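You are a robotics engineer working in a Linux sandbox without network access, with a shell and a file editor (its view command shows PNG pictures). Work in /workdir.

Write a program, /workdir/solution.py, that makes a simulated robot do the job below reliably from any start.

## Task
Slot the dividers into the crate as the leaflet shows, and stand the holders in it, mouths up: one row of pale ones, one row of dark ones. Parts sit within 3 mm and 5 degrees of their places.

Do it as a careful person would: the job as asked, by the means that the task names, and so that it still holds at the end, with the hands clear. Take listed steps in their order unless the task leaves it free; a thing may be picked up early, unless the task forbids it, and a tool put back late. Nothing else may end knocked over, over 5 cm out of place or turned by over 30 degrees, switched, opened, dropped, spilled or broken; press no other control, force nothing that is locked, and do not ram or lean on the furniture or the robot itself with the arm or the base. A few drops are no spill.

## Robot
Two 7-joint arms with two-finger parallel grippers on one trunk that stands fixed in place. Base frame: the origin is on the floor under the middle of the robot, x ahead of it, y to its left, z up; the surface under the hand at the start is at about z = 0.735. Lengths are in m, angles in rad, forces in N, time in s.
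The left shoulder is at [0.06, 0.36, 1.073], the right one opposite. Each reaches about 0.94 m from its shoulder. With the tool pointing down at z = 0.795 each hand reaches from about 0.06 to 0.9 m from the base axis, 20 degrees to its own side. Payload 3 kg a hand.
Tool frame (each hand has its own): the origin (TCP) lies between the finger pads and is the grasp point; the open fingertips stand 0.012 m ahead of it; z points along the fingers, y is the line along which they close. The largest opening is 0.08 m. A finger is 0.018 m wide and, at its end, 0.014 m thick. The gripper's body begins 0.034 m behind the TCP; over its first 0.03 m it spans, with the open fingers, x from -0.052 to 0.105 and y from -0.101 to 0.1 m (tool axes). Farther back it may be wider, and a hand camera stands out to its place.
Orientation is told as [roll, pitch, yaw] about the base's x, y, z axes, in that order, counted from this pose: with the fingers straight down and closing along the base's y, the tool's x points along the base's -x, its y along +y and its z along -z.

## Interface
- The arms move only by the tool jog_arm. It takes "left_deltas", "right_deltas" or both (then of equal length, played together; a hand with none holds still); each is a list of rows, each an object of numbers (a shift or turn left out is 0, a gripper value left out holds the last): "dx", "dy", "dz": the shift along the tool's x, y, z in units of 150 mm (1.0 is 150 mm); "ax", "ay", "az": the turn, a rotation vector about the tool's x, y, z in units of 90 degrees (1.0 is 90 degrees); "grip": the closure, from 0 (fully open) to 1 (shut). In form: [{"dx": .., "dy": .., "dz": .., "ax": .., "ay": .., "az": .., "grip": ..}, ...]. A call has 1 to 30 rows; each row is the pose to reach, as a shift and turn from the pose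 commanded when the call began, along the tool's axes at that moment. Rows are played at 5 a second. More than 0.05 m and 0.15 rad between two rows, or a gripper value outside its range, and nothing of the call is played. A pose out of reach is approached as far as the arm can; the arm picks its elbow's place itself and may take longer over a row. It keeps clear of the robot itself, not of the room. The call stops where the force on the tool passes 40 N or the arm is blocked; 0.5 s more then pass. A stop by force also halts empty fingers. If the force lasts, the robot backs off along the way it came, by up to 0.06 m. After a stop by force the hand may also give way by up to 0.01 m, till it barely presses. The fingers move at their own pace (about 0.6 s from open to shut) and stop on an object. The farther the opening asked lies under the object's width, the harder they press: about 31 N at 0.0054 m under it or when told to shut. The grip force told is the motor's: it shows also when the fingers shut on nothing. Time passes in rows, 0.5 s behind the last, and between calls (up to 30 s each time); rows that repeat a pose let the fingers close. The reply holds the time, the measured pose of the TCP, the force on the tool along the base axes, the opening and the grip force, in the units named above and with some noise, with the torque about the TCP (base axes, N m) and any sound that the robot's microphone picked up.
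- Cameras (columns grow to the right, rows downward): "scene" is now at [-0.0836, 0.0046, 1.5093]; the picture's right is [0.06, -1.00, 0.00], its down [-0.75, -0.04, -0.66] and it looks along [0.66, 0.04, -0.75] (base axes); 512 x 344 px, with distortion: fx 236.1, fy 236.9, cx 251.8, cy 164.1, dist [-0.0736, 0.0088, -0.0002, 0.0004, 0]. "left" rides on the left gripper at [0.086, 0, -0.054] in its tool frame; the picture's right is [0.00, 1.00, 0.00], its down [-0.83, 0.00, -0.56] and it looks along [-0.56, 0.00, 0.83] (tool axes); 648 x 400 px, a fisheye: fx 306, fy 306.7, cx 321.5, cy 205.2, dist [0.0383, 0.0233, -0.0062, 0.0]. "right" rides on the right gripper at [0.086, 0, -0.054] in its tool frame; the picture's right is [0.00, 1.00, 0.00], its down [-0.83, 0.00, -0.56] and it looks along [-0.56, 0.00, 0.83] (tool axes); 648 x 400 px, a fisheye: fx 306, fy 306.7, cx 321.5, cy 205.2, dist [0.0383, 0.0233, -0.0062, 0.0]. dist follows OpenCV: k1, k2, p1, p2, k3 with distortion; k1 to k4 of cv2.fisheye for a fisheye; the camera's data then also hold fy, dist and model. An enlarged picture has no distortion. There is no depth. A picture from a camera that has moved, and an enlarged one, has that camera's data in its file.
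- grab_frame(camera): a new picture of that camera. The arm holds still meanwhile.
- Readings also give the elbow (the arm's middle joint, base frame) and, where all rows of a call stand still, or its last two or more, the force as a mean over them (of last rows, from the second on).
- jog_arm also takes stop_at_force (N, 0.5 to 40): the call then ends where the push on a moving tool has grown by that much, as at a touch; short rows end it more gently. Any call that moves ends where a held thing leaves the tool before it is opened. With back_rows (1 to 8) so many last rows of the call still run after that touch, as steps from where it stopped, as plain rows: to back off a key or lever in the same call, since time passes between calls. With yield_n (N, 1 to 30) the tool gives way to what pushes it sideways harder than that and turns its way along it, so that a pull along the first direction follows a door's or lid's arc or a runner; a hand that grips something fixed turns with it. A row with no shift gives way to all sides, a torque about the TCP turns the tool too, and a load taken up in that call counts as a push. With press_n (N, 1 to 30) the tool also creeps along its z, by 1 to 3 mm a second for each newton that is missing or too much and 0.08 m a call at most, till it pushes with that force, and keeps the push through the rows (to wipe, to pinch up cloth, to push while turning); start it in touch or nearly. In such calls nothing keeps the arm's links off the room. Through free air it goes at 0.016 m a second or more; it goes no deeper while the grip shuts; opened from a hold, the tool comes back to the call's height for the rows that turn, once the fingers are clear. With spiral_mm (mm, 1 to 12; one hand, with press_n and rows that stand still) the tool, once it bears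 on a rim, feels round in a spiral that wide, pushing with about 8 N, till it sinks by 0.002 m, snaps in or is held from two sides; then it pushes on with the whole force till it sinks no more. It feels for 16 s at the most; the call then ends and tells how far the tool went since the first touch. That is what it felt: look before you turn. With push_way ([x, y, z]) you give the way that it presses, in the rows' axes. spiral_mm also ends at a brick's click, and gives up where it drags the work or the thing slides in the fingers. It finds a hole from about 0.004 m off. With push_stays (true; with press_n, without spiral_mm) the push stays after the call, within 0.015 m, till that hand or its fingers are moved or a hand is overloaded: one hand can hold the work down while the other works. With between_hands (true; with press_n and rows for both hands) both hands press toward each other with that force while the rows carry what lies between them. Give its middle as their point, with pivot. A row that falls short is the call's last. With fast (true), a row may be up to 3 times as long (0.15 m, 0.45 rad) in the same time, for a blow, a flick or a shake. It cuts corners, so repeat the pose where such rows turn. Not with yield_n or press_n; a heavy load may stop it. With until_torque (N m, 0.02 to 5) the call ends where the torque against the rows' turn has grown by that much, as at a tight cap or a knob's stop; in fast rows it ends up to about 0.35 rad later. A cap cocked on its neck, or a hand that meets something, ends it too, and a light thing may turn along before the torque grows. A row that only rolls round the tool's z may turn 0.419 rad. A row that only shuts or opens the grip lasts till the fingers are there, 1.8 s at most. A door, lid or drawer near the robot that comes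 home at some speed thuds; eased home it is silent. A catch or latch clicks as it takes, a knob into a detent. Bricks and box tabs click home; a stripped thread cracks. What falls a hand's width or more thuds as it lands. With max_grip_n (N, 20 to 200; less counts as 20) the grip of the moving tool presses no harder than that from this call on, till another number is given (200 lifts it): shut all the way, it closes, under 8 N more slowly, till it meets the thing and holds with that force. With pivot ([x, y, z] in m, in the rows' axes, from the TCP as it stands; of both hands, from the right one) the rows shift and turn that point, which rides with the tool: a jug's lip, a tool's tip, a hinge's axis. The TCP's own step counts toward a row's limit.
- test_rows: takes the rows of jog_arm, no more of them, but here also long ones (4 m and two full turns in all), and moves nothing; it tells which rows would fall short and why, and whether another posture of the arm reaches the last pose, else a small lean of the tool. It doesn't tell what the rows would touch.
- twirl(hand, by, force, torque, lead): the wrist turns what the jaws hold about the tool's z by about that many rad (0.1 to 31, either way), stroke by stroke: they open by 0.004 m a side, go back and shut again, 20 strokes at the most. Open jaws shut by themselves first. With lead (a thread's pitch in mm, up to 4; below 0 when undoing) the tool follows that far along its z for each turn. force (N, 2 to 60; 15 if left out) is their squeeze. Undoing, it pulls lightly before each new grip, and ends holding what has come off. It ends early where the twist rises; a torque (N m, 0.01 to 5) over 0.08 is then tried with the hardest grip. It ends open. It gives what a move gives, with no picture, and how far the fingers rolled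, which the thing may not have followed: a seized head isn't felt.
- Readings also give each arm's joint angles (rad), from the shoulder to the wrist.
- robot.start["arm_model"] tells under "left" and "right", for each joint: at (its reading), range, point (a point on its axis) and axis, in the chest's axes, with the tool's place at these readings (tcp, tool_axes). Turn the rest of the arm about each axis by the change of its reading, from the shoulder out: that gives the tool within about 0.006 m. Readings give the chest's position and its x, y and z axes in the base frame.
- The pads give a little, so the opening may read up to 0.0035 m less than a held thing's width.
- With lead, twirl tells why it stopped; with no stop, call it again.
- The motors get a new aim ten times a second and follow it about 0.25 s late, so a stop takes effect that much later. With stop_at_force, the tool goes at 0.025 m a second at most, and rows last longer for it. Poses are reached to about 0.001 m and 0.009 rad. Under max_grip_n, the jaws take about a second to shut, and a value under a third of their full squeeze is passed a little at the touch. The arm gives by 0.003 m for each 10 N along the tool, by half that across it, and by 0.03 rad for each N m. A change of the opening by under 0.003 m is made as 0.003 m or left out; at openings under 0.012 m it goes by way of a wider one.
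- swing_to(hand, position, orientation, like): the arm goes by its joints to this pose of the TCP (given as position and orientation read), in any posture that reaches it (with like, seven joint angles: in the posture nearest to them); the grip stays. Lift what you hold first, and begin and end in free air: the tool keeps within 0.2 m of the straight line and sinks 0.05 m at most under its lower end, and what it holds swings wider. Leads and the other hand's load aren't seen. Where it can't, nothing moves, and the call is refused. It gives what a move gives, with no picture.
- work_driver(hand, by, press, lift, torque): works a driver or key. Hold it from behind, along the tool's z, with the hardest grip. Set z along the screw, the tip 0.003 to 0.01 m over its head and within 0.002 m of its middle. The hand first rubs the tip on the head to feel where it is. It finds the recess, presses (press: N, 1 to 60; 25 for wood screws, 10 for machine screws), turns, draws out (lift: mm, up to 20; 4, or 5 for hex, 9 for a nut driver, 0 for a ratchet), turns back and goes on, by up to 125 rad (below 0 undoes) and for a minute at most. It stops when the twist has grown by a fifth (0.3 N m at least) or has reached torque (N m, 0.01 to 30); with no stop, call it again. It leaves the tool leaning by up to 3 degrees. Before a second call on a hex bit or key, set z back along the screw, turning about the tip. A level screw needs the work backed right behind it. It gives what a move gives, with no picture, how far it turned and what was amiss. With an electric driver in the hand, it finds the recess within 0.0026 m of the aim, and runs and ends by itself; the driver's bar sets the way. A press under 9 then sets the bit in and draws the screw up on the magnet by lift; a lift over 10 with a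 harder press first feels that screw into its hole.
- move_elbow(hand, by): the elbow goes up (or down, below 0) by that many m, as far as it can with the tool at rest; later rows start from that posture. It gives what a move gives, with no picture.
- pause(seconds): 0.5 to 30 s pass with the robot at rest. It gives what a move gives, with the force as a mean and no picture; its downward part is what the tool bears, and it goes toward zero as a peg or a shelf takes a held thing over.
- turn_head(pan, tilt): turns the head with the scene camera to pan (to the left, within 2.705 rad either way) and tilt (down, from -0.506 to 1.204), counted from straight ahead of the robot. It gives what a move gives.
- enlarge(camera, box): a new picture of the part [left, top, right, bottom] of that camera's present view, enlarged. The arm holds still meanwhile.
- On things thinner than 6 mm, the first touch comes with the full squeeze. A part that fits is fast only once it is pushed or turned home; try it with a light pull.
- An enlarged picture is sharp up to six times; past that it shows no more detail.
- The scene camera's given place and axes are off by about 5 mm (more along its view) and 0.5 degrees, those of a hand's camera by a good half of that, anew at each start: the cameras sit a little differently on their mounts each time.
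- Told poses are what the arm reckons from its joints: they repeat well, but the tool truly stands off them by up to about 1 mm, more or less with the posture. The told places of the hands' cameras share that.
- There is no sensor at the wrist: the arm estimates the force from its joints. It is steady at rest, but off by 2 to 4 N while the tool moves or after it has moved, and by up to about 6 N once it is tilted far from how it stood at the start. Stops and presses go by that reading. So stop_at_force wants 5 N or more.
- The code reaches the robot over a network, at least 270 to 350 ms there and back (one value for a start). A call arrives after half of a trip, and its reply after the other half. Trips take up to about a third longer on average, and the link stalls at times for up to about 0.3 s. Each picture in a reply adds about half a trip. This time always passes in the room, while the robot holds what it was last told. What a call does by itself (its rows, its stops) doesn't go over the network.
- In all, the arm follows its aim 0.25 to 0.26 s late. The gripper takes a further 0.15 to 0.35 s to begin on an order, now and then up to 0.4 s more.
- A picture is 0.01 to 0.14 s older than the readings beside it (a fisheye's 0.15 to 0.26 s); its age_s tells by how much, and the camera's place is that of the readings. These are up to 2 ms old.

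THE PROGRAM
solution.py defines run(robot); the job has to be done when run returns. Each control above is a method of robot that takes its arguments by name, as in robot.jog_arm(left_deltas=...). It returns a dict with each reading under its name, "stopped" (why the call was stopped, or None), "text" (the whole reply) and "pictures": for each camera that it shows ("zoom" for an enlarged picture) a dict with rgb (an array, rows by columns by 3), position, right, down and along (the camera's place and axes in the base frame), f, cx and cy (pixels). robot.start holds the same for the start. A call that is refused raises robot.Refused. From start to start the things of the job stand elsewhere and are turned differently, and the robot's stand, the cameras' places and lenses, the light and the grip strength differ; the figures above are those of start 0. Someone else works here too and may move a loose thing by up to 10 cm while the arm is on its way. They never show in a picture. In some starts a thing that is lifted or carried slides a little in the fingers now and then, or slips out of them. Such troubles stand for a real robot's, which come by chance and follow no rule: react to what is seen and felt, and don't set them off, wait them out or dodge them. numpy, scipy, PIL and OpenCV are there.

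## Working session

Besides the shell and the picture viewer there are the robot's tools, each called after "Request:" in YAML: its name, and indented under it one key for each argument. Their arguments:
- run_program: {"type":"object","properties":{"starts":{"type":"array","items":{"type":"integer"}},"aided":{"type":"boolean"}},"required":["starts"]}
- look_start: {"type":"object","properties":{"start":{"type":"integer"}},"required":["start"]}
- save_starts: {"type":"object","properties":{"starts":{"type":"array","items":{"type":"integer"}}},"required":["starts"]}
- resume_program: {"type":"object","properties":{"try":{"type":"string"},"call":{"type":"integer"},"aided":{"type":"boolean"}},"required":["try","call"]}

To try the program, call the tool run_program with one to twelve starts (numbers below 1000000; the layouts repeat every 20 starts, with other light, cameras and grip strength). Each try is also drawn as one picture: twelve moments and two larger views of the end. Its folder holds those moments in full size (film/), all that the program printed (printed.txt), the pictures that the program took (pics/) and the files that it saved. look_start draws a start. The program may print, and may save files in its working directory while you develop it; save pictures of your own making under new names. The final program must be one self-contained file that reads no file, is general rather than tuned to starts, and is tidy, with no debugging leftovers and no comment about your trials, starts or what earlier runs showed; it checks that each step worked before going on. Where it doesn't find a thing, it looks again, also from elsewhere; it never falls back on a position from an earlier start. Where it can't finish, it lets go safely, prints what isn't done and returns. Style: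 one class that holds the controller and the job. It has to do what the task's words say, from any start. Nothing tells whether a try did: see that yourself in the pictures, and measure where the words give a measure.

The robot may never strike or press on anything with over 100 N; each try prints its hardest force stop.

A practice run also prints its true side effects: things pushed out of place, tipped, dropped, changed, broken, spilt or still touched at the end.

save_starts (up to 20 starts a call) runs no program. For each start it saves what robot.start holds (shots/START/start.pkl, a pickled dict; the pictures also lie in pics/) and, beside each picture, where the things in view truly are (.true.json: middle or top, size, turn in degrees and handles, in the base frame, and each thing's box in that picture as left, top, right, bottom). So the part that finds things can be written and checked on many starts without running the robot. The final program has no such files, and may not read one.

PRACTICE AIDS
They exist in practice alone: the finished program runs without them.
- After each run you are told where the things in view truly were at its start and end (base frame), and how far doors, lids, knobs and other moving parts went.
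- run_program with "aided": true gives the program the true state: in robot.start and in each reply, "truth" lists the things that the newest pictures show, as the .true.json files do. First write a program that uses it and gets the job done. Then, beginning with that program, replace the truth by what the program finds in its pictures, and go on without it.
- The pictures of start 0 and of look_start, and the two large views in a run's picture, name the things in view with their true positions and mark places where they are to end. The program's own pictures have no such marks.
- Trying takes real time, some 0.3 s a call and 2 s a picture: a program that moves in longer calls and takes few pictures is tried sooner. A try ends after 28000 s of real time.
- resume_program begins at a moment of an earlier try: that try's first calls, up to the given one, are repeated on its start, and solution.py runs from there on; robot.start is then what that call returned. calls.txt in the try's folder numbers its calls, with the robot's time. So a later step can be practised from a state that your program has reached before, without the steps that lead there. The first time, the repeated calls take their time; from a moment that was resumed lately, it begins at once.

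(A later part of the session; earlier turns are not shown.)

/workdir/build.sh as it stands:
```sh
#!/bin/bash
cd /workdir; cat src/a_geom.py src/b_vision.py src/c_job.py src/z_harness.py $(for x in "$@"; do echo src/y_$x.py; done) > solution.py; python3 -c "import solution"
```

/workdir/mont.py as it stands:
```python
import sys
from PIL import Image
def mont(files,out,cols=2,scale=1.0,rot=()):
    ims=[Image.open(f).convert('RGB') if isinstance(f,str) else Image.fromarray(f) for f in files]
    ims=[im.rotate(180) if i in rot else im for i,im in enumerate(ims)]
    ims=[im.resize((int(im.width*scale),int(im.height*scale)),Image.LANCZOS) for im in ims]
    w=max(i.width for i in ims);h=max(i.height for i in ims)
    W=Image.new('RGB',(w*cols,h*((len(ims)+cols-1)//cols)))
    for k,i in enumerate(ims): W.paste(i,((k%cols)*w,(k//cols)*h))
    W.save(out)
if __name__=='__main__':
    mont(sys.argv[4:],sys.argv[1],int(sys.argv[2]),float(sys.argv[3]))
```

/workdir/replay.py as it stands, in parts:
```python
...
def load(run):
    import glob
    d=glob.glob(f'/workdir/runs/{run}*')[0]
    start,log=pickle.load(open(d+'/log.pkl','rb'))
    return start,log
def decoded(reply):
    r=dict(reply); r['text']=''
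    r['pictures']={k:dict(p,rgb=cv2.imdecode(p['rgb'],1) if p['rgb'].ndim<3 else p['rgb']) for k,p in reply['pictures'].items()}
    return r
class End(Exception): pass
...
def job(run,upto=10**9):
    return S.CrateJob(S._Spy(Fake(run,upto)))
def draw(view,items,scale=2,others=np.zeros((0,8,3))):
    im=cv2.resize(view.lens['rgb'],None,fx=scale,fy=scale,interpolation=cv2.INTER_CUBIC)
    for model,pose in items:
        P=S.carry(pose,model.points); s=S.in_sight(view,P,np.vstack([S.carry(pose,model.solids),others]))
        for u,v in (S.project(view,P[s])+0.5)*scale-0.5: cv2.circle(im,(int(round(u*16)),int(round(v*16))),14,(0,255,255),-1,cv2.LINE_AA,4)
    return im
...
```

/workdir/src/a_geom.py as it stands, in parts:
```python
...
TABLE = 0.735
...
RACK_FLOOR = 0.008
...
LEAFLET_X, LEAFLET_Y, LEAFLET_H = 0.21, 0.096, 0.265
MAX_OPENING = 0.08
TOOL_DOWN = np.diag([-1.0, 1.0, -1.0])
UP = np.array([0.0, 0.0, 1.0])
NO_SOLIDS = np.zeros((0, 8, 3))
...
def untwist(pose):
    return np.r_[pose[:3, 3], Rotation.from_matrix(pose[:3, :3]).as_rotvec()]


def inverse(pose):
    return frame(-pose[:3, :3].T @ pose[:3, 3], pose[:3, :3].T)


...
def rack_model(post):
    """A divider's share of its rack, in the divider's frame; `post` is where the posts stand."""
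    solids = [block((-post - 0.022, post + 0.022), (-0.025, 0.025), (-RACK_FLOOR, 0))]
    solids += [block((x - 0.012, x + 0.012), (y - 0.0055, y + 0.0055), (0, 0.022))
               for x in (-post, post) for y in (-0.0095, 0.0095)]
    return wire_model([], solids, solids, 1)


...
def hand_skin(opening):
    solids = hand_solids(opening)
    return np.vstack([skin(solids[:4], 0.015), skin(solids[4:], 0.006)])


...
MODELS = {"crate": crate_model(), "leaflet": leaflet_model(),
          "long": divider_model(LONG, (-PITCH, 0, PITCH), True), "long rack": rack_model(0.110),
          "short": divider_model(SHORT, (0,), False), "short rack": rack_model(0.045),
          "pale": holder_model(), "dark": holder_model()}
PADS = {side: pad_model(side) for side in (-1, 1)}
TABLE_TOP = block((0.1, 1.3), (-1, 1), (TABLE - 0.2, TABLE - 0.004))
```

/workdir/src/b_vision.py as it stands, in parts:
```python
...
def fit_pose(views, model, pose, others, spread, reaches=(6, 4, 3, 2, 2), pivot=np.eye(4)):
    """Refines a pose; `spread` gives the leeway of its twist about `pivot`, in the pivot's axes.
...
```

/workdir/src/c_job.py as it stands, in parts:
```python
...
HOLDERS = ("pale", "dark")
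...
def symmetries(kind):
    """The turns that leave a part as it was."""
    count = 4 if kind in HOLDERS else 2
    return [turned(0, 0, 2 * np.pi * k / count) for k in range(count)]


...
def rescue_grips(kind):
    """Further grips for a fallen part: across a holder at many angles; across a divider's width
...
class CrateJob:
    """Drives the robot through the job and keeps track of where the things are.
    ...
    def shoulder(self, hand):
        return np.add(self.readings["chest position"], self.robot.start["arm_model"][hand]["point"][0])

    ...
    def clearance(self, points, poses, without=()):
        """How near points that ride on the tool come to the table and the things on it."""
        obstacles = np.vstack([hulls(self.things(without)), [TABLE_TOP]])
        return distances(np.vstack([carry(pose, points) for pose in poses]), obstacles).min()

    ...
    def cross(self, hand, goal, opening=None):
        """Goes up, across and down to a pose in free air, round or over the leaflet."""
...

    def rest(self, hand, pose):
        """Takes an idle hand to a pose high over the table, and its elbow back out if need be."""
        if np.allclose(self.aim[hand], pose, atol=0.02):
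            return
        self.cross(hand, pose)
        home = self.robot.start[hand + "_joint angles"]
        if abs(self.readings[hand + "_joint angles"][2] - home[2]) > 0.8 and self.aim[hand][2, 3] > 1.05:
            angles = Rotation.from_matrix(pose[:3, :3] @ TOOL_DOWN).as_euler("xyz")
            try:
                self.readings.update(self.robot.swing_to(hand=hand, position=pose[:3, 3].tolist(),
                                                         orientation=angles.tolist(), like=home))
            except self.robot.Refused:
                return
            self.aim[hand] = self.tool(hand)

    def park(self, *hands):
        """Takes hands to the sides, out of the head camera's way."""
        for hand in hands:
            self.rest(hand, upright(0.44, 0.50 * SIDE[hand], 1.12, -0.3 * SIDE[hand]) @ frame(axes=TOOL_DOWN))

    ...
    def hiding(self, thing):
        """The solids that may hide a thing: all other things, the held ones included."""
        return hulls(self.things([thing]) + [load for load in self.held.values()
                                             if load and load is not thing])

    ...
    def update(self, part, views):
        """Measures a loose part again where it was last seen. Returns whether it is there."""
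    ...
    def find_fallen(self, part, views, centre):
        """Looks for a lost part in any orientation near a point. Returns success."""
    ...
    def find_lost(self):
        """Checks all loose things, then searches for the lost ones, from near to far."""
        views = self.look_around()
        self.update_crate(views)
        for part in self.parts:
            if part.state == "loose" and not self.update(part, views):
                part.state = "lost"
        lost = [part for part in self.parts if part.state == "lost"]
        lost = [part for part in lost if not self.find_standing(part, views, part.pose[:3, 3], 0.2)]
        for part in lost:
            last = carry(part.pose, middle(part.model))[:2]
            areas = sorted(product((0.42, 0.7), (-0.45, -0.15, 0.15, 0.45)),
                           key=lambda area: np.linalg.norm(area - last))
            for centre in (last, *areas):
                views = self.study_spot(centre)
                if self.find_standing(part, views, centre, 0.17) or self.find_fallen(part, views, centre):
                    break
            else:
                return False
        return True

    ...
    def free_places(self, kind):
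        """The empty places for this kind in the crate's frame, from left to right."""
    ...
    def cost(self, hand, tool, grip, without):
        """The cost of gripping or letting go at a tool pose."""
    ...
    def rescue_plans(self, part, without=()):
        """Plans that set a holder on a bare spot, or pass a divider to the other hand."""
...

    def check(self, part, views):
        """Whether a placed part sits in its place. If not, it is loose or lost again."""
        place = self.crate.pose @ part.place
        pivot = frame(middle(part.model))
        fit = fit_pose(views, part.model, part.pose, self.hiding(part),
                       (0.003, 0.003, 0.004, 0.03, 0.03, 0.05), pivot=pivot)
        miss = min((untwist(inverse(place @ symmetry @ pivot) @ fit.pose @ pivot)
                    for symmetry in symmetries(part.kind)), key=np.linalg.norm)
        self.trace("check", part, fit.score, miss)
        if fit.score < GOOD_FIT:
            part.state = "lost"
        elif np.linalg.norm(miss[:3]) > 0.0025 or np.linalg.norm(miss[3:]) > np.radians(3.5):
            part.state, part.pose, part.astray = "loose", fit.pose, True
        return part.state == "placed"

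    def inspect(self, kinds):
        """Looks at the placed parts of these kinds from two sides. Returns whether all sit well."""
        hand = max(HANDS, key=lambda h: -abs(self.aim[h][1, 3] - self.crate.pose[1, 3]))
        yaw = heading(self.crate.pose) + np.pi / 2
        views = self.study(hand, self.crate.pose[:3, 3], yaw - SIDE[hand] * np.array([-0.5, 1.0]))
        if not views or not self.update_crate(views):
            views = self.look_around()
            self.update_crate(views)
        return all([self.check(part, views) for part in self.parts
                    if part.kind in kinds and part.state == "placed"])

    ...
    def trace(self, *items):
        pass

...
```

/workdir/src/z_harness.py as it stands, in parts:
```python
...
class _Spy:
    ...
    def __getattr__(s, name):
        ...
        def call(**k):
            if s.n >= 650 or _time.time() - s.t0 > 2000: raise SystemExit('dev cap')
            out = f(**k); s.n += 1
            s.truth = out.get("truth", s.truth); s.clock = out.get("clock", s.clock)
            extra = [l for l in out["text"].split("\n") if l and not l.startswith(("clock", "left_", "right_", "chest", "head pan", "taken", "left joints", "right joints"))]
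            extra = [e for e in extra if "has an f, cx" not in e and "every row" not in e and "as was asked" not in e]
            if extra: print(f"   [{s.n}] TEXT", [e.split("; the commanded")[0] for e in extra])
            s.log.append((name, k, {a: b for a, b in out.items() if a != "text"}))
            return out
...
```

```bash
cd /workdir; cat > show.sh <<'EOF'
#!/bin/bash
# show.sh run from to [pattern-to-drop]
awk -v a=$2 -v b=$3 '{ if (match($0,/^ *\[[0-9]+/)) { n=substr($0,RSTART,RLENGTH); gsub(/[^0-9]/,"",n); cur=n+0 } if (cur>=a && cur<=b) print }' runs/$1*/printed.txt | grep -v '^ *$' | grep -vE "${4:-ZZZ}" | sed -E 's/ s0\.[0-9]+( b[0-9]+)? err/ err/; s/stopped in row ([0-9]+) \([a-z]+ hand\): the forc[e]?( on the tool changed by as much as was asked)?/stop\1/; s/ e\[[^]]*\]//g; s/, /,/g; s/ [0-9]+s\]/]/; s/(load [a-z]+)\([^ ]+ [^ ]+ [^ ]+/\1(/; s/(0\.[0-9][0-9])[0-9][0-9] /\1 /g;' | cut -c1-${W:-150}
EOF
./show.sh 012_start7 34 200 "\] (crate|pads|descended|gripped|off|update)" | head -70
```

```text
[36] calibrated {'left': 'm[2.2,-2.2,3.8,-3.9,4.0,-0.5]','right': 'm[-0.8,4.0,-0.9,-0.6,1.3,-2.9]','scene': 'm[-2.6,-5.3,1.4,-8.9,4.4,0.9]'} crate(0.6
      leaflet(0.879,0.094,0.867 y-86.8 l0.0 s0.70)
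[36] calibrated {'left': 'm[2.3,-2.2,3.7,-3.8,3.7,-1.2]','right': 'm[-0.6,3.8,-0.9,-2.0,-0.3,-3.9]','scene': 'm[-2.0,-3.5,1.3,-7.2,3.9,-0.4]'} crate(0
      dark(0.496,-0.174,0.794 y81.9 l0.0 err 0.5,0.1,0.0 -0.1d t0)
      pale(0.619,0.322,0.794 y1.6 l0.0 err -0.4,0.3,0.0 0.6d t0)
      pale(0.495,0.346,0.794 y58.8 l0.0 err -0.5,1.1,0.0 -0.2d t0)
      pale(0.600,-0.341,0.794 y69.3 l0.0 err 0.4,-0.9,-0.0 -0.7d t0)
      pale(0.645,0.586,0.794 y30.7 l0.0 err -0.1,1.8,0.0 -0.3d t0)
      dark(0.479,0.456,0.794 y-1.0 l0.0 err -0.1,0.5,0.0 0.0d t0)
      dark(0.500,0.559,0.794 y24.3 l0.0 err -0.4,0.8,0.0 0.3d t0)
      dark(0.782,0.525,0.794 y84.0 l0.0 err 0.2,1.5,0.0 1.0d t0)
      long(0.435,0.100,0.772 y90.0 l0.0 err -0.5,0.2,0.0 0.0d t0)
      short(0.640,-0.260,0.772 y0.1 l0.0 err 0.1,-0.1,0.0 0.1d t0)
      short(0.640,-0.205,0.772 y0.1 l0.0 err 0.1,0.0,0.0 0.1d t0)
      short(0.640,-0.150,0.772 y0.0 l0.0 err -0.2,0.1,0.0 0.0d t0)
[39] plan long(0.435,0.100,0.772 y90.0 l0.0 err -0.5,0.2,0.0 0.0d t0) left 1.1806 0.00 
[45] PERTURB m[-4.8,0.0,4.0,0.0,-61.0,0.0]
[51]   fits 0.54 0.83 m[-4.7,0.0,4.3,-11.3,-60.1,-0.4]
[51] load long( err -0.2,-0.5,0.7 -0.0d t3) 0.83 m[-4.7,0.0,4.3,-11.3,-60.1,-0.4]
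[55]   fits 0.82 0.82 m[-4.6,-0.0,4.2,-9.1,-60.5,-0.3]
[55] load long( err -0.1,-0.4,0.1 -0.4d t0) 0.82 m[-4.7,-0.0,4.3,-9.1,-60.6,-0.2]
[59]   fits 0.85 0.85 m[-4.5,-0.0,3.9,-7.4,-60.7,-0.7]
[59] load long( err 0.0,0.2,0.1 -0.3d t0) 0.85 m[-4.6,-0.0,4.1,-7.5,-60.7,-0.7]
[60] lowered 0.05 0.00 [-0.9,-0.7,-0.1]
[63]   fits 0.86 0.86 m[-4.5,0.0,3.9,-8.5,-62.0,-2.1]
[63] load long( err 0.1,-0.4,0.1 -0.2d t0) 0.86 m[-4.5,0.0,4.1,-8.6,-62.1,-2.1]
[64] lowered 0 0.00 [-0.1,-1.0,5.6]
[67]   fits 0.78 0.78 m[-4.5,0.1,3.9,-11.0,-58.9,-1.1]
[67] load long( err 0.3,-0.2,0.4 -0.3d t0) 0.78 m[-4.6,0.1,4.1,-11.1,-58.9,-1.3]
[70] check long(0.600,0.068,0.772 y-82.3 l0.0 err 0.2,-0.4,0.0 -0.3d t0) 0.91 m[-0.2,-0.2,0.3,-4.3,2.0,-0.2]
[72] plan short(0.640,-0.150,0.772 y0.0 l0.0 err -0.2,0.1,0.0 0.0d t0) right 3.0679 0.00 
[78] PERTURB m[0.8,0.0,0.8,0.0,30.9,0.0]
[85]   fits 0.76 0.76 m[-0.3,0.0,1.1,0.9,18.6,-0.9]
[85] load short( err -0.3,-0.1,1.3 -0.2d t2) 0.76 m[-0.0,0.1,0.6,-0.2,14.0,-1.1]
[89]   fits 0.77 0.78 m[-0.6,0.0,0.9,4.4,28.8,-0.7]
[89] load short( err 0.4,0.0,0.5 -0.3d t1) 0.77 m[-0.5,0.1,0.8,4.4,28.6,-1.0]
[93]   fits 0.77 0.78 m[-0.6,0.1,1.2,4.2,28.7,-1.3]
[93] load short( err 0.6,0.1,-0.5 -0.3d t0) 0.77 m[-0.6,0.0,1.2,3.9,30.0,-0.5]
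[97]   fits 0.79 0.79 m[-0.6,0.0,1.0,4.2,29.0,-0.3]
[97] load short( err 0.6,0.1,0.1 -0.4d t0) 0.79 m[-0.6,0.0,1.3,4.4,29.0,0.0]
[98] lowered 0.05 0.00 [0.3,1.1,1.1]
[101]   fits 0.74 0.76 m[-0.5,-0.0,2.0,6.0,28.9,0.2]
[101] load short( err 0.9,-0.4,0.8 -0.3d t0) 0.74 m[-0.9,-0.0,1.4,4.9,30.5,0.5]
[102] lowered 0 -0.00 [-1.9,-0.3,6.8]
[105]   fits 0.86 0.86 m[-1.0,0.0,1.9,4.3,26.6,-2.1]
[105] load short( err 0.6,0.1,0.2 -0.3d t0) 0.86 m[-1.1,0.0,1.4,2.5,29.6,-0.4]
[108] check short(0.611,-0.007,0.772 y7.8 l0.0 err 0.1,0.0,0.0 -0.2d t0) 0.92 m[0.0,0.0,0.7,-0.1,1.3,-0.8]
[109] plan short(0.640,-0.205,0.772 y0.1 l0.0 err 0.1,0.0,0.0 0.1d t0) right 3.4919 0.00 
[116] PERTURB m[4.7,0.0,1.3,0.0,-13.0,0.0]
[123]   fits 0.70 0.72 m[3.9,0.1,1.0,2.1,-9.9,-1.8]
[123] load short( err 0.6,-0.5,1.0 -0.3d t1) 0.70 m[3.0,0.0,0.9,1.4,-6.6,0.5]
[127]   fits 0.79 0.79 m[3.6,-0.0,1.4,3.7,-5.6,2.8]
[127] load short( err 0.9,0.4,0.6 -0.4d t0) 0.79 m[3.6,0.0,1.4,4.2,-7.4,1.2]
[131]   fits 0.76 0.76 m[3.6,-0.0,1.2,3.4,-5.6,2.4]
[131] load short( err 0.7,0.1,-0.4 -0.4d t0) 0.76 m[3.6,0.0,1.6,4.0,-7.9,1.1]
[132] lowered 0.05 -0.00 [1.3,0.4,0.2]
[135]   fits 0.76 0.76 m[3.4,0.0,1.5,4.9,-7.2,0.9]
[135] load short( err 0.7,-0.2,0.2 -0.3d t0) 0.76 m[3.4,0.0,1.5,4.9,-7.2,0.9]
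[136] lowered 0 -0.00 [-0.9,0.5,5.9]
[139]   fits 0.83 0.83 m[3.4,-0.0,2.3,5.9,-15.0,-2.2]
[139] load short( err 0.9,0.5,0.3 -0.3d t0) 0.83 m[3.2,0.0,1.7,4.2,-9.8,0.3]
[142] check short(0.601,0.069,0.772 y7.7 l0.0 err -0.2,-0.5,0.0 -0.3d t0) 0.93 m[0.0,-0.3,0.8,-11.5,2.5,0.1]
   [143] TEXT ['right hand would fall short: row 10,11 (row 10: joint 1 at its end (1 is at the shoulder); short by 0.068 m and 0.489 rad; another pos
[144] plan pale(0.600,-0.341,0.794 y69.3 l0.0 err 0.4,-0.9,-0.0 -0.7d t0) right 1.2681 0.00 goal
[149] PERTURB m[-2.8,0.0,3.5,0.0,15.8,0.0]
[155]   fits 0.67 0.79 m[-2.9,0.2,2.5,-0.2,11.4,3.1]
[155] load pale( err 0.7,-0.2,1.8 -0.1d t1) 0.79 m[-2.9,0.2,2.5,-0.2,11.4,3.1]
[158] set down m[-1.3,0.9,0.9,1.4,-1.3,-3.7]
[162] plan short(0.640,-0.260,0.772 y0.1 l0.0 err 0.1,-0.1,0.0 0.1d t0) right 2.8377 0.00 
[168] PERTURB m[1.3,0.0,3.9,0.0,80.8,0.0]
```

```bash
cd /workdir && W=260 ./show.sh 012_start7 143 200 "\] (crate|pads|descended|gripped|off|update|  fits|load|PERT)" | tail -12; echo ---8; ./show.sh 012_start8 40 200 "\] (crate|pads|descended|gripped|off|update|  fits)" | head -30
```

```text
[144] plan pale(0.600,-0.341,0.794 y69.3 l0.0 err 0.4,-0.9,-0.0 -0.7d t0) right 1.2681 0.00 goal
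[158] set down m[-1.3,0.9,0.9,1.4,-1.3,-3.7]
[162] plan short(0.640,-0.260,0.772 y0.1 l0.0 err 0.1,-0.1,0.0 0.1d t0) right 2.8377 0.00 
   [171] TEXT ['right hand out of reach,approached as far as the arm can: row 16 (row 16: joint 1 at its end (1 is at the shoulder); short by 0.003 m and 0.0 rad)']
   [173] TEXT ['right hand out of reach,approached as far as the arm can: row 1 (row 1: joint 1 at its end (1 is at the shoulder); short by 0.008 m and 0.0 rad)']
   [175] TEXT ['right hand out of reach,approached as far as the arm can: row 1 (row 1: joint 1 at its end (1 is at the shoulder); short by 0.008 m and 0.0 rad)']
   [177] TEXT ['right hand out of reach,approached as far as the arm can: row 1 (row 1: joint 1 at its end (1 is at the shoulder); short by 0.008 m and 0.0 rad)']
[185] set down m[0.5,0.5,0.1,0.5,3.2,2.1]
   [189] TEXT ['right hand would fall short: row 5,6 (row 5: joint 1 at its end (1 is at the shoulder); short by 0.073 m and 0.035 rad; another posture of the arm reaches the last pose)']
   [190] TEXT ['right hand would fall short: row 5,6 (row 5: joint 1 at its end (1 is at the shoulder); short by 0.059 m and 0.017 rad; another posture of the arm reaches the last pose)']
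Not done. Still to be put into the crate: {'long': 0,'short': 1,'pale': 4,'dark': 4}
real 694 cpu 50 calls 193
---8
[45] PERTURB m[-4.8,0.0,4.0,0.0,-61.0,0.0]
   [48] TEXT ['heard: thud','stopped in row 6 (right hand): the held thing left the tool']
[49] lost long(0.439,-0.005,0.917 y89.9 l3.6 err 49.0,-6.6,174.8 -0.1d t99) 0.0000
   TRUTH [('long ',[0.39,0.002,0.742],-90.0,99)]
[72] fits 0.82 0.82 0.82 0.82 0.82 0.82 0.82 0.82 0.82 0.82 0.50 0.82 0.82 0.82 0.62 0.28 0.63 0.82 0.33 0.62 0.33 0.51 0.63 0.34
[72] fits 0.82 0.63 0.82 0.63 0.82 0.63 0.82 0.63
[72] fallen long(0.390,0.003,0.742 y-89.5 l98.9 err -0.4,0.8,-0.2 0.5d t99) fit[s0.82 n1543]
Not done. Still to be put into the crate: {'long': 1,'short': 3,'pale': 4,'dark': 4}
real 418 cpu 156 calls 72
```

```bash
cd /workdir && echo ---11; ./show.sh 012_start11 34 120 "\] (pads|descended|gripped|off|update|  fits|load)|^      (pale|dark)" | head -24; echo ---13;  ./show.sh 012_start13 40 600 "\] (crate|pads|descended|gripped|off|update|  fits|load|lowered|PERT)" | head -30
```

```text
---11
[35] calibrated {'left': 'm[-1.2,-0.5,-2.9,0.2,-2.1,-0.2]','right': 'm[-0.5,0.8,2.8,-5.8,0.9,0.8]','scene': 'm[4.4,-0.7,-1.4,-2.3,3.4,-0.0]'} crate(0.
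      leaflet(0.879,-0.107,0.867 y-90.7 l0.0 s0.76)
[35] calibrated {'left': 'm[-1.1,-0.6,-3.1,0.0,-2.0,-0.3]','right': 'm[-0.3,0.7,2.8,-6.2,-0.4,0.6]','scene': 'm[4.8,1.3,-1.2,-0.1,3.2,-0.7]'} crate(0.
      long(0.386,-0.050,0.772 y90.1 l0.0 err 0.6,0.1,0.0 0.1d t0)
      short(0.591,-0.300,0.772 y-0.0 l0.0 err 1.0,0.2,0.0 -0.0d t0)
      short(0.591,-0.355,0.772 y0.0 l0.0 err 1.0,0.1,0.0 0.0d t0)
      short(0.591,-0.410,0.772 y0.0 l0.0 err 1.1,0.0,0.0 0.0d t0)
[37] plan long(0.386,-0.050,0.772 y90.1 l0.0 err 0.6,0.1,0.0 0.1d t0) right 1.1792 0.00 
[43] PERTURB m[-4.8,0.0,4.0,0.0,-61.0,0.0]
[47] crate crate(0.514,-0.024,0.770 y-91.4 l0.0 err 0.5,-0.3,0.0 -0.4d t0) 0.81 m[-0.3,0.9,-0.1,1.1,1.0,-1.1]
[51] crate crate(0.514,-0.024,0.770 y-91.5 l0.0 err 1.4,-0.0,0.0 -0.5d t0) 0.82 m[-0.0,-0.1,0.2,1.1,1.3,0.3]
[55] crate crate(0.514,-0.024,0.770 y-91.4 l0.0 err 1.3,0.0,0.0 -0.4d t0) 0.83 m[0.3,-0.3,0.1,0.7,0.6,-0.1]
[59] crate crate(0.514,-0.024,0.770 y-91.5 l0.0 err 1.0,-0.3,0.0 -0.5d t0) 0.82 m[-0.1,0.3,0.1,0.7,0.7,0.2]
[62] lowered 0.05 0.00 [1.5,0.1,0.3]
[63] crate crate(0.514,-0.024,0.770 y-91.4 l0.0 err 1.3,-0.2,0.0 -0.4d t0) 0.83 m[-0.1,-0.1,0.3,0.4,0.6,-0.5]
[66] lowered 0 0.00 [-3.0,-0.9,6.5]
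[67] crate crate(0.514,-0.024,0.770 y-91.5 l0.0 err 1.1,-0.0,0.0 -0.5d t0) 0.82 m[0.2,-0.1,0.4,0.1,0.0,0.4]
[72] crate crate(0.514,-0.024,0.770 y-91.4 l0.0 err 1.0,-0.3,0.0 -0.4d t0) 0.85 m[-0.1,0.5,0.2,-0.9,1.0,0.4]
[72] check long(0.515,-0.024,0.772 y88.6 l0.0 err 1.5,0.8,0.0 -0.4d t0) 0.89 m[-0.4,0.0,0.5,5.8,-4.5,0.4]
[73] plan short(0.591,-0.355,0.772 y0.0 l0.0 err 1.0,0.1,0.0 0.0d t0) right 2.4796 0.00 
[79] PERTURB m[0.8,0.0,0.8,0.0,30.9,0.0]
[83] crate crate(0.515,-0.024,0.770 y-91.4 l0.0 err 1.5,-0.2,0.0 -0.4d t0) 0.78 m[0.2,-1.1,0.2,0.7,1.2,0.4]
[87] crate crate(0.513,-0.024,0.770 y-91.4 l0.0 err 0.4,-0.3,0.0 -0.4d t0) 0.82 m[0.1,0.1,0.4,0.8,1.1,-0.0]
[90] lowered 0.05 -0.00 [1.9,0.8,0.0]
---13
[76] check long(0.620,0.133,0.772 y-86.0 l0.0 err 0.5,-0.3,0.0 0.0d t0) 0.92 m[-0.5,-0.2,1.1,-5.0,3.2,-0.3]
[78] plan short(0.641,-0.210,0.772 y0.0 l0.0 err 0.7,0.1,0.0 0.0d t0) right 2.7275 0.00 
[117] check short(0.627,0.056,0.772 y4.1 l0.0 err 0.6,-0.6,0.0 0.1d t0) 0.92 m[0.0,0.3,1.7,6.2,1.0,-0.9]
[118] plan short(0.641,-0.155,0.772 y0.0 l0.0 err 0.6,0.2,0.0 0.0d t0) right 3.0020 0.00 
[153] check short(0.621,0.132,0.772 y4.0 l0.0 err 0.9,-0.7,0.0 0.0d t0) 0.94 m[0.0,0.0,1.0,1.2,3.2,-2.9]
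[155] plan short(0.640,-0.100,0.772 y-0.0 l0.0 err 0.0,0.3,0.0 -0.0d t0) left 3.1952 0.00 
   [165] TEXT ['stopped in row 6 (left hand): the held thing left the tool']
[166] lost short(0.639,-0.098,0.910 y0.3 l0.9 err 4.1,2.0,137.9 0.3d t0) 0.0000
   TRUTH []
[177] standing short(0.635,-0.100,0.772 y0.0 l0.0 err -0.0,0.5,0.0 0.0d t0)
[178] plan short(0.635,-0.100,0.772 y0.0 l0.0 err -0.0,0.5,0.0 0.0d t0) left 3.1624 0.00 
[214] check short(0.616,0.208,0.772 y4.1 l0.0 err 0.1,0.2,0.0 0.1d t0) 0.93 m[-0.0,0.0,0.9,7.4,1.1,-0.9]
[218] check long(0.621,0.132,0.772 y-86.0 l0.0 err 1.3,0.3,0.0 0.0d t0) 0.71 m[0.7,-0.2,3.3,32.7,-6.5,-4.0]
[218] check short(0.627,0.057,0.772 y4.0 l0.0 err 0.7,-0.5,0.0 0.0d t0) 0.94 m[0.0,-0.5,-0.6,-11.8,1.2,-0.8]
[218] check short(0.621,0.132,0.772 y4.0 l0.0 err 1.3,-0.7,0.0 0.0d t0) 0.93 m[0.2,-0.1,-0.6,-3.0,0.7,-1.4]
[218] check short(0.616,0.208,0.772 y4.0 l0.0 err -0.0,0.1,0.0 0.0d t0) 0.94 m[1.0,0.1,-0.6,1.7,1.2,0.9]
[219] plan long(0.621,0.132,0.775 y-86.2 l1.9 err 1.2,-0.4,3.3 -0.2d t0) left 2.8665 0.00 
[245] set down m[-0.2,0.5,0.2,0.3,-2.4,-2.3]
[249] plan long(0.436,0.151,0.772 y-90.1 l0.0 err 0.7,-0.9,0.0 -0.1d t0) left 2.6123 0.00 
[276] set down m[0.3,0.0,0.4,0.5,-1.0,2.2]
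[280] plan long(0.435,0.150,0.772 y-90.0 l0.0 err -0.0,-1.3,0.0 -0.0d t0) left 2.6123 0.00 
[306] set down m[-0.2,-0.1,-0.4,-3.1,4.8,1.0]
[310] plan long(0.435,0.150,0.772 y-90.0 l0.0 err 0.3,-0.9,0.0 0.0d t0) left 2.6122 0.00 
[337] set down m[0.2,0.4,1.2,-1.3,-1.6,4.5]
[341] plan long(0.435,0.150,0.772 y-90.1 l0.0 err -0.0,-1.5,0.0 -0.1d t0) left 2.6120 0.00 
[368] set down m[-0.0,-0.1,0.2,1.5,-2.7,-2.6]
[372] plan long(0.435,0.151,0.772 y-90.0 l0.0 err -0.0,-1.4,0.0 0.0d t0) left 2.6118 0.00 
[398] set down m[0.6,0.5,0.5,5.2,0.9,-4.9]
[402] plan long(0.435,0.150,0.772 y-90.0 l0.0 err -0.0,-0.0,0.0 -0.0d t0) left 2.6121 0.00 
[428] set down m[-0.6,-0.4,0.6,0.9,1.5,1.7]
```

```bash
cd /workdir && cat >> replay.py <<'EOF'
def snap_save(j,name,extra=None):
    d={k:v for k,v in vars(j).items() if k!='robot'}
    st=dict(j.robot.start)
    pickle.dump((d,st,j.robot.truth,extra),open(f'/workdir/tmp/snap_{name}.pkl','wb'))
class Dummy:
    class Refused(Exception): pass
    n=0; clock=0
def snap_load(name):
    d,st,truth,extra=pickle.load(open(f'/workdir/tmp/snap_{name}.pkl','rb'))
    j=S.CrateJob.__new__(S.CrateJob); vars(j).update(d); j.robot=Dummy(); j.robot.start=st; j.robot.truth=truth
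    for t in [j.crate,*j.fixtures,*j.parts]: t.model=S.MODELS[t.kind]
    return j,extra
EOF
sed -i 's/s.log.append((name, k, {a: b for a, b in out.items() if a != "text"}))/s.log.append((name, k, {a: b for a, b in out.items() if a != "text" or name == "test_rows"}))/' src/z_harness.py
sed -i "s/r=dict(reply); r\['text'\]=''/r=dict(reply); r.setdefault('text','')/" replay.py
cat > t16.py <<'EOF'
from replay import *
import io,contextlib
run=sys.argv[1]
oc=S.CrateJob.check
def chk(self,part,views):
    if len(views)>1: snap_save(self,run+'_inspect',views); raise End('snap')
    return oc(self,part,views)
S.CrateJob.check=chk
of=S.CrateJob.find_fallen
def ff(self,part,views,centre):
    snap_save(self,run+'_lost',(views,centre)); r=of(self,part,views,centre); snap_save(self,run+'_fallen',(views,centre)); raise End('snap')
S.CrateJob.find_fallen=ff
j=job(run)
try:
    with contextlib.redirect_stdout(io.StringIO()): j.run()
except End as e: print(run,'end',e)
EOF
export OMP_NUM_THREADS=1 OPENBLAS_NUM_THREADS=1
(python3 t16.py 012_start13; python3 t16.py 012_start11) & python3 t16.py 012_start8; wait
cat > t15.py <<'EOF'
from replay import *
start,log=load(sys.argv[1]); h=sys.argv[2]
last=None
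for k,l in enumerate(log):
    if h+'_deltas' in l[1] and l[0]=='jog_arm' or l[0]=='swing_to':
        j=np.array(l[2][h+'_joint angles'])
        if last is None or np.abs(j-last)[[0,2]].max()>0.25: print(k+1,l[0][:3],np.round(l[2][h+'_position'],2),np.round(l[2][h+'_orientation'],1),np.round(j,1),np.round(l[2][h+'_elbow'],2)); last=j
EOF
python3 t15.py 012_start7 right; grep -E "\] check" runs/012_start11/printed.txt | cut -c1-170 | sed -n 5,8p
```

```text
012_start13 end snap
012_start11 end snap
012_start8 end snap
2 jog [ 0.44 -0.5   1.12] [ 0.  -0.   0.3] [ 0.2 -0.5 -0.5  2.4 -0.2  1.2 -0.4] [-0.03 -0.41  1.38]
12 jog [ 0.52 -0.36  1.09] [-0.  -0.4  1.4] [ 0.7 -0.4 -0.8  2.4  0.1  1.  -1.4] [ 0.04 -0.45  1.38]
13 swi [ 0.52 -0.36  1.09] [-0.  -0.4  1.4] [ 1.5 -1.4 -1.2  2.3 -0.9  1.5 -0.7] [ 0.11 -0.67  1.17]
21 jog [0.57 0.07 1.  ] [-0.   0.  -0.1] [ 1.2  0.5 -0.6  1.7  0.3  1.1  0.6] [ 0.18 -0.18  1.32]
23 jog [0.6  0.03 1.  ] [ 0.  -0.   1.4] [ 0.9  0.4 -0.4  1.7  0.2  1.1 -0.9] [ 0.2  -0.21  1.33]
28 jog [ 0.44 -0.5   1.12] [0.  0.  0.3] [ 0.2 -0.5 -0.5  2.4 -0.3  1.2 -0.4] [-0.03 -0.42  1.38]
37 jog [ 0.52 -0.36  1.09] [ 0.  -0.3  1.4] [ 0.7 -0.4 -0.8  2.4  0.1  1.  -1.4] [ 0.04 -0.45  1.39]
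38 swi [ 0.52 -0.36  1.09] [ 0.  -0.4  1.4] [ 1.5 -1.4 -1.2  2.3 -0.9  1.5 -0.7] [ 0.11 -0.67  1.16]
73 jog [ 0.66 -0.15  0.89] [ 0.   0.  -3.1] [ 2.4 -1.4 -1.6  1.8 -1.4  1.5 -2.1] [ 0.35 -0.51  1.12]
81 jog [ 0.6  -0.02  0.93] [-0.   0.   0.3] [ 2.7 -1.  -1.8  1.8 -1.1  1.3  0.9] [ 0.35 -0.42  1.22]
110 jog [ 0.68 -0.2   0.89] [-0.  0.  3.] [ 2.3 -1.3 -1.7  1.8 -1.3  1.4 -2.1] [ 0.33 -0.52  1.15]
119 jog [0.56 0.05 0.93] [-0.   0.   0.3] [ 2.8 -1.  -1.9  1.7 -1.   1.2  1. ] [ 0.35 -0.37  1.22]
145 jog [ 0.57 -0.33  0.94] [-0.   0.   1.2] [ 1.8 -1.4 -1.5  2.3 -1.4  1.5 -0.3] [ 0.2  -0.65  1.14]
163 jog [ 0.62 -0.26  0.89] [ 0. -0.  0.] [ 2.1 -1.2 -1.7  2.1 -1.3  1.3  0.9] [ 0.28 -0.59  1.17]
171 jog [0.58 0.07 0.93] [ 0.  -0.   0.1] [ 2.9 -1.4 -1.6  1.6 -1.4  1.6  1.2] [ 0.38 -0.37  1.13]
179 jog [ 0.62 -0.26  0.94] [-0.  0.  0.] [ 2.1 -1.4 -1.5  2.  -1.4  1.6  0.9] [ 0.28 -0.6   1.13]
184 jog [ 0.62 -0.26  0.8 ] [ 0.  -0.1  0. ] [ 2.1 -1.4 -1.8  2.1 -1.6  1.3  1. ] [ 0.28 -0.6   1.11]
192 jog [ 0.44 -0.5   1.12] [ 0.  -0.   0.3] [ 1.2 -1.4 -1.   2.3 -1.   1.9  0.2] [ 0.02 -0.67  1.17]
193 swi [ 0.44 -0.5   1.12] [-0.   0.   0.3] [ 0.6 -0.7 -0.8  2.4 -0.5  1.3 -0.2] [-0.04 -0.5   1.35]
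[176 306s] check long(0.513,-0.024,0.772 y88.5 l0.0 s0.78 err -0.8,0.3,0.0 -0.5d t0) 0.9213 m[0.9, -3.4, -7.6, -2.3, 0.5, 1.4]
[176 306s] check short(0.515,0.052,0.772 y-1.5 l0.0 s0.73 err 0.1,0.3,0.0 -0.5d t0) 0.9501 m[1.6, 0.5, -1.2, -0.1, -1.1, 1.4]
[176 306s] check short(0.511,-0.100,0.772 y-1.5 l0.0 s0.71 err -0.8,0.3,0.0 0.5d t0) 0.9512 m[0.6, -0.4, -1.2, 1.4, 0.1, -1.9]
[176 306s] check short(0.513,-0.024,0.772 y-1.5 l0.0 s0.68 err 0.2,0.3,0.0 0.5d t0) 0.9431 m[1.6, -0.2, -1.2, -6.8, 0.6, -0.0]
```

```bash
cd /workdir && grep -hE "\] check (pale|dark)" runs/010_start0/printed.txt runs/010_start2/printed.txt | sed -E 's/.*\) //' | tr '\n' ' ' | sed 's/, /,/g' | cut -c1-1300
python3 - <<'EOF'
p='src/c_job.py'; s=open(p).read()
def swap(a,b,new):
    global s
    i=s.index(a); j=s.index(b,i); s=s[:i]+new+s[j:]
swap("    def rest(self","    def park(self",'''    def rest(self, hand, pose):
        """Takes an idle hand to a pose high over the table, and its elbow back up if it has sunk."""
        if not np.allclose(self.aim[hand], pose, atol=0.02):
            self.cross(hand, pose)
            if self.readings[hand + "_elbow"][2] < self.shoulder(hand)[2] + 0.29:
                self.readings.update(self.robot.move_elbow(hand=hand, by=0.2))

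''')
swap("    def check(self","    def inspect(self",'''    def check(self, part, views):
        """Whether a placed part sits in its place. If not, it is loose or lost again."""
        place = self.crate.pose @ part.place
        fit = fit_pose(views, part.model, place, self.hiding(part), (0.003, 0.003, 0, 0, 0, 0.05))
        miss = untwist(inverse(place) @ fit.pose)
        self.trace("check", part, fit, miss)
        if fit.score < 0.45 and fit.count > 40:
            part.state = "lost"
        elif part.kind in HOLDERS and (np.hypot(*miss[:2]) > 0.0025 or abs(miss[5]) > np.radians(4)):
            part.state, part.pose, part.astray = "loose", fit.pose, True
        return part.state == "placed"

    def settle(self, part, views):
        """Counts a part as placed if it was found standing in one of its places."""
        for place, symmetry in product(self.free_places(part.kind), symmetries(part.kind)):
            miss = untwist(inverse(self.crate.pose @ place @ symmetry) @ part.pose)
            if np.linalg.norm(miss[:3]) < 0.003 and np.linalg.norm(miss[3:]) < np.radians(5):
                part.state, part.place, part.astray = "placed", place, False
                self.check(part, views)

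''')
s=s.replace('''self.find_fallen(part, views, centre):
                    break''','''self.find_fallen(part, views, centre):
                    self.settle(part, views)
                    break''')
open(p,'w').write(s)
p='src/a_geom.py'; s=open(p).read()
s=s.replace("(-0.025, 0.025), (-RACK_FLOOR, 0))]","(-0.025, 0.025), (-RACK_FLOOR, -GRAZE))]")
s=s.replace("(TABLE - 0.2, TABLE - 0.004))","(TABLE - 0.2, TABLE - GRAZE))")
s=s.replace("MAX_OPENING = 0.08\n","MAX_OPENING = 0.08\nGRAZE = 0.004                                        # floors are taken as so much lower: fingertips may touch them\n")
open(p,'w').write(s)
EOF
./build.sh; cat > t17.py <<'EOF'
from replay import *
import io,contextlib
for name in ('012_start13_inspect','012_start11_inspect'):
    j,views=snap_load(name)
    for p in j.parts:
        if p.state=='placed': j.check(p,views)
j,(views,centre)=snap_load('012_start8_fallen')
p=[p for p in j.parts if p.kind=='long'][0]
print(p.pose)
for g in S.rescue_grips('long'):
    for sy in S.symmetries('long'):
        tool=p.pose@sy@g.pose
        if tool[2,2]<-0.3: print(g.pose[:3,3],g.width,tool[:3,3],[round(j.cost(h,tool,g,[p]),2) for h in S.HANDS],round(j.clearance(S.hand_skin(g.opening),[tool],[p]),4))
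print([(q.hand,round(q.cost,2)) for q in j.rescue_plans(p)])
mont([draw(v,[(p.model,p.pose)],1) for v in views],'tmp/a.png',2)
EOF
python3 t17.py
```

```text
0.8251 m[-1.4,1.3,1.3,0.8,5.8,1.9] 0.8510 m[-0.2,0.7,0.7,8.1,1.8,-2.5] 0.8611 m[0.3,0.4,0.8,-7.8,1.0,0.9] 0.8543 m[-0.0,-0.6,0.9,-9.3,7.9,-0.3] 0.7497 m[-0.2,0.3,0.4,-9.0,10.4,2.5] 0.7565 m[-0.2,0.3,-0.1,-0.5,4.1,-7.6] 0.7923 m[-0.5,0.1,0.4,0.1,4.9,-1.1] 0.8158 m[-0.5,-0.7,1.3,-15.4,8.6,2.0] 0.8652 m[-0.7,1.9,0.7,1.2,4.8,3.2] 0.7406 m[-0.4,-0.3,0.9,-4.6,2.6,-4.9] 0.7533 m[0.4,0.7,0.2,-7.3,-4.7,-4.3] 0.7581 m[0.4,0.4,-0.2,-1.9,1.3,-3.4] 0.8278 m[0.1,0.9,0.5,-3.4,4.2,-0.0] 0.7339 m[-0.0,0.5,0.6,-6.5,0.2,-0.3] 0.8262 m[0.4,-0.0,0.2,-1.5,4.1,1.3] 0.7512 m[0.2,0.1,0.4,-5.4,4.2,0.3] 0.8424 m[-0.4,0.5,0.7,-9.4,-2.3,5.6] 0.8529 m[-0.3,0.1,0.5,-7.1,2.4,-3.3] 0.8535 m[0.2,0.7,0.3,-0.4,1.1,1.1] 0.8662 m[0.3,0.1,-0.1,-4.4,-6.6,-1.3] 0.7365 m[-0.2,-0.4,-0.5,-2.6,-0.1,8.2] 0.7561 m[-0.2,0.1,-0.2,-0.3,-3.1,-0.1] 0.7985 m[-0.2,0.5,-0.4,-0.8,-2.3,5.9] 0.7803 m[-0.1,-0.2,0.4,4.1,0.2,-0.6] 0.7495 m[-0.7,-0.0,0.5,-3.8,-1.1,4.2] 0.8064 m[0.6,0.9,-0.1,-0.5,2.6,0.7] 0.8510 m[0.4,0.2,0.0,-4.6,-5.0,-3.0] 0.8091 m[0.3,0.7,0.2,1.9,0.6,-1.3] 0.7952 m[-1.2,0.9,-0.0,2.5,9.0,6.7] 0.7345 m[0.3,0.3,-0.1,-2.6,1.0,0.5] 0.7595 m[-0.5,-0.6,0.2,-4.1,-2.7,2.8] 0.7677 m[0.2,-0.5,0.1,-3.9,0.0,-7.6] 
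[0 0s] check long(0.621,0.132,0.772 y-86.0 l0.0 s0.80 err 1.3,0.3,0.0 0.0d t0) fit[s0.69 n502 e[0.6, 0.1, 1.1]] m[0.8, 0.0, 0.0, 0.0, 0.0, -0.8]
[0 0s] check short(0.627,0.057,0.772 y4.0 l0.0 s0.72 err 0.7,-0.5,0.0 0.0d t0) fit[s0.78 n271 e[0.8, 0.1, 2.8]] m[-0.2, 0.0, 0.0, 0.0, 0.0, -0.2]
[0 0s] check short(0.621,0.132,0.772 y4.0 l0.0 s0.72 err 1.3,-0.7,0.0 0.0d t0) fit[s0.74 n268 e[1.0, 0.1, 2.8]] m[0.1, 0.1, 0.0, 0.0, 0.0, -0.8]
[0 0s] check short(0.616,0.208,0.772 y4.0 l0.0 s0.69 err -0.0,0.1,0.0 0.0d t0) fit[s0.76 n262 e[0.9, 0.1, 2.7]] m[0.8, -0.0, 0.0, 0.0, 0.0, 1.0]
[0 0s] check long(0.513,-0.024,0.772 y88.5 l0.0 s0.78 err -0.8,0.3,0.0 -0.5d t0) fit[s0.62 n532 e[0.4, 0.1, 1.1]] m[-0.5, 0.8, 0.0, 0.0, 0.0, 7.2]
[0 0s] check short(0.515,0.052,0.772 y-1.5 l0.0 s0.73 err 0.1,0.3,0.0 -0.5d t0) fit[s0.78 n259 e[0.8, 0.1, 3.0]] m[1.5, 0.2, 0.0, 0.0, 0.0, 0.0]
[0 0s] check short(0.511,-0.100,0.772 y-1.5 l0.0 s0.71 err -0.8,0.3,0.0 0.5d t0) fit[s0.75 n270 e[1.0, 0.1, 2.8]] m[0.6, -0.3, 0.0, 0.0, 0.0, -2.2]
[0 0s] check short(0.513,-0.024,0.772 y-1.5 l0.0 s0.68 err 0.2,0.3,0.0 0.5d t0) fit[s0.73 n260 e[1.2, 0.1, 3.0]] m[1.3, -0.1, 0.0, 0.0, 0.0, -1.5]
[[ 0.0086 -0.1544 -0.988   0.4182]
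 [-1.     -0.0019 -0.0084  0.0031]
 [-0.0006  0.988  -0.1544  0.7462]
 [ 0.      0.      0.      1.    ]]
[ 0.045 -0.002  0.029] 0.058 [0.3889 0.0478 0.7438] [np.float64(20.77), np.float64(102.03)] -0.007
[ 0.045  -0.0085  0.029 ] 0.058 [0.3879 0.0478 0.7502] [np.float64(20.13), np.float64(102.02)] -0.0005
[0.045 0.002 0.029] 0.058 [ 0.3896 -0.0422  0.7437] [np.float64(102.01), np.float64(20.77)] -0.007
[0.045  0.0085 0.029 ] 0.058 [ 0.3886 -0.0422  0.7501] [np.float64(102.0), np.float64(20.13)] -0.0006
[ 0.11  -0.002  0.029] 0.058 [0.3883 0.1128 0.7438] [np.float64(20.81), np.float64(101.84)] -0.0069
[ 0.11   -0.0085  0.029 ] 0.058 [0.3873 0.1128 0.7502] [np.float64(20.62), np.float64(101.84)] -0.005
[0.11  0.002 0.029] 0.058 [ 0.3902 -0.1072  0.7437] [np.float64(101.82), np.float64(20.82)] -0.0071
[0.11   0.0085 0.029 ] 0.058 [ 0.3892 -0.1072  0.7501] [np.float64(101.82), np.float64(20.65)] -0.0054
[]
```

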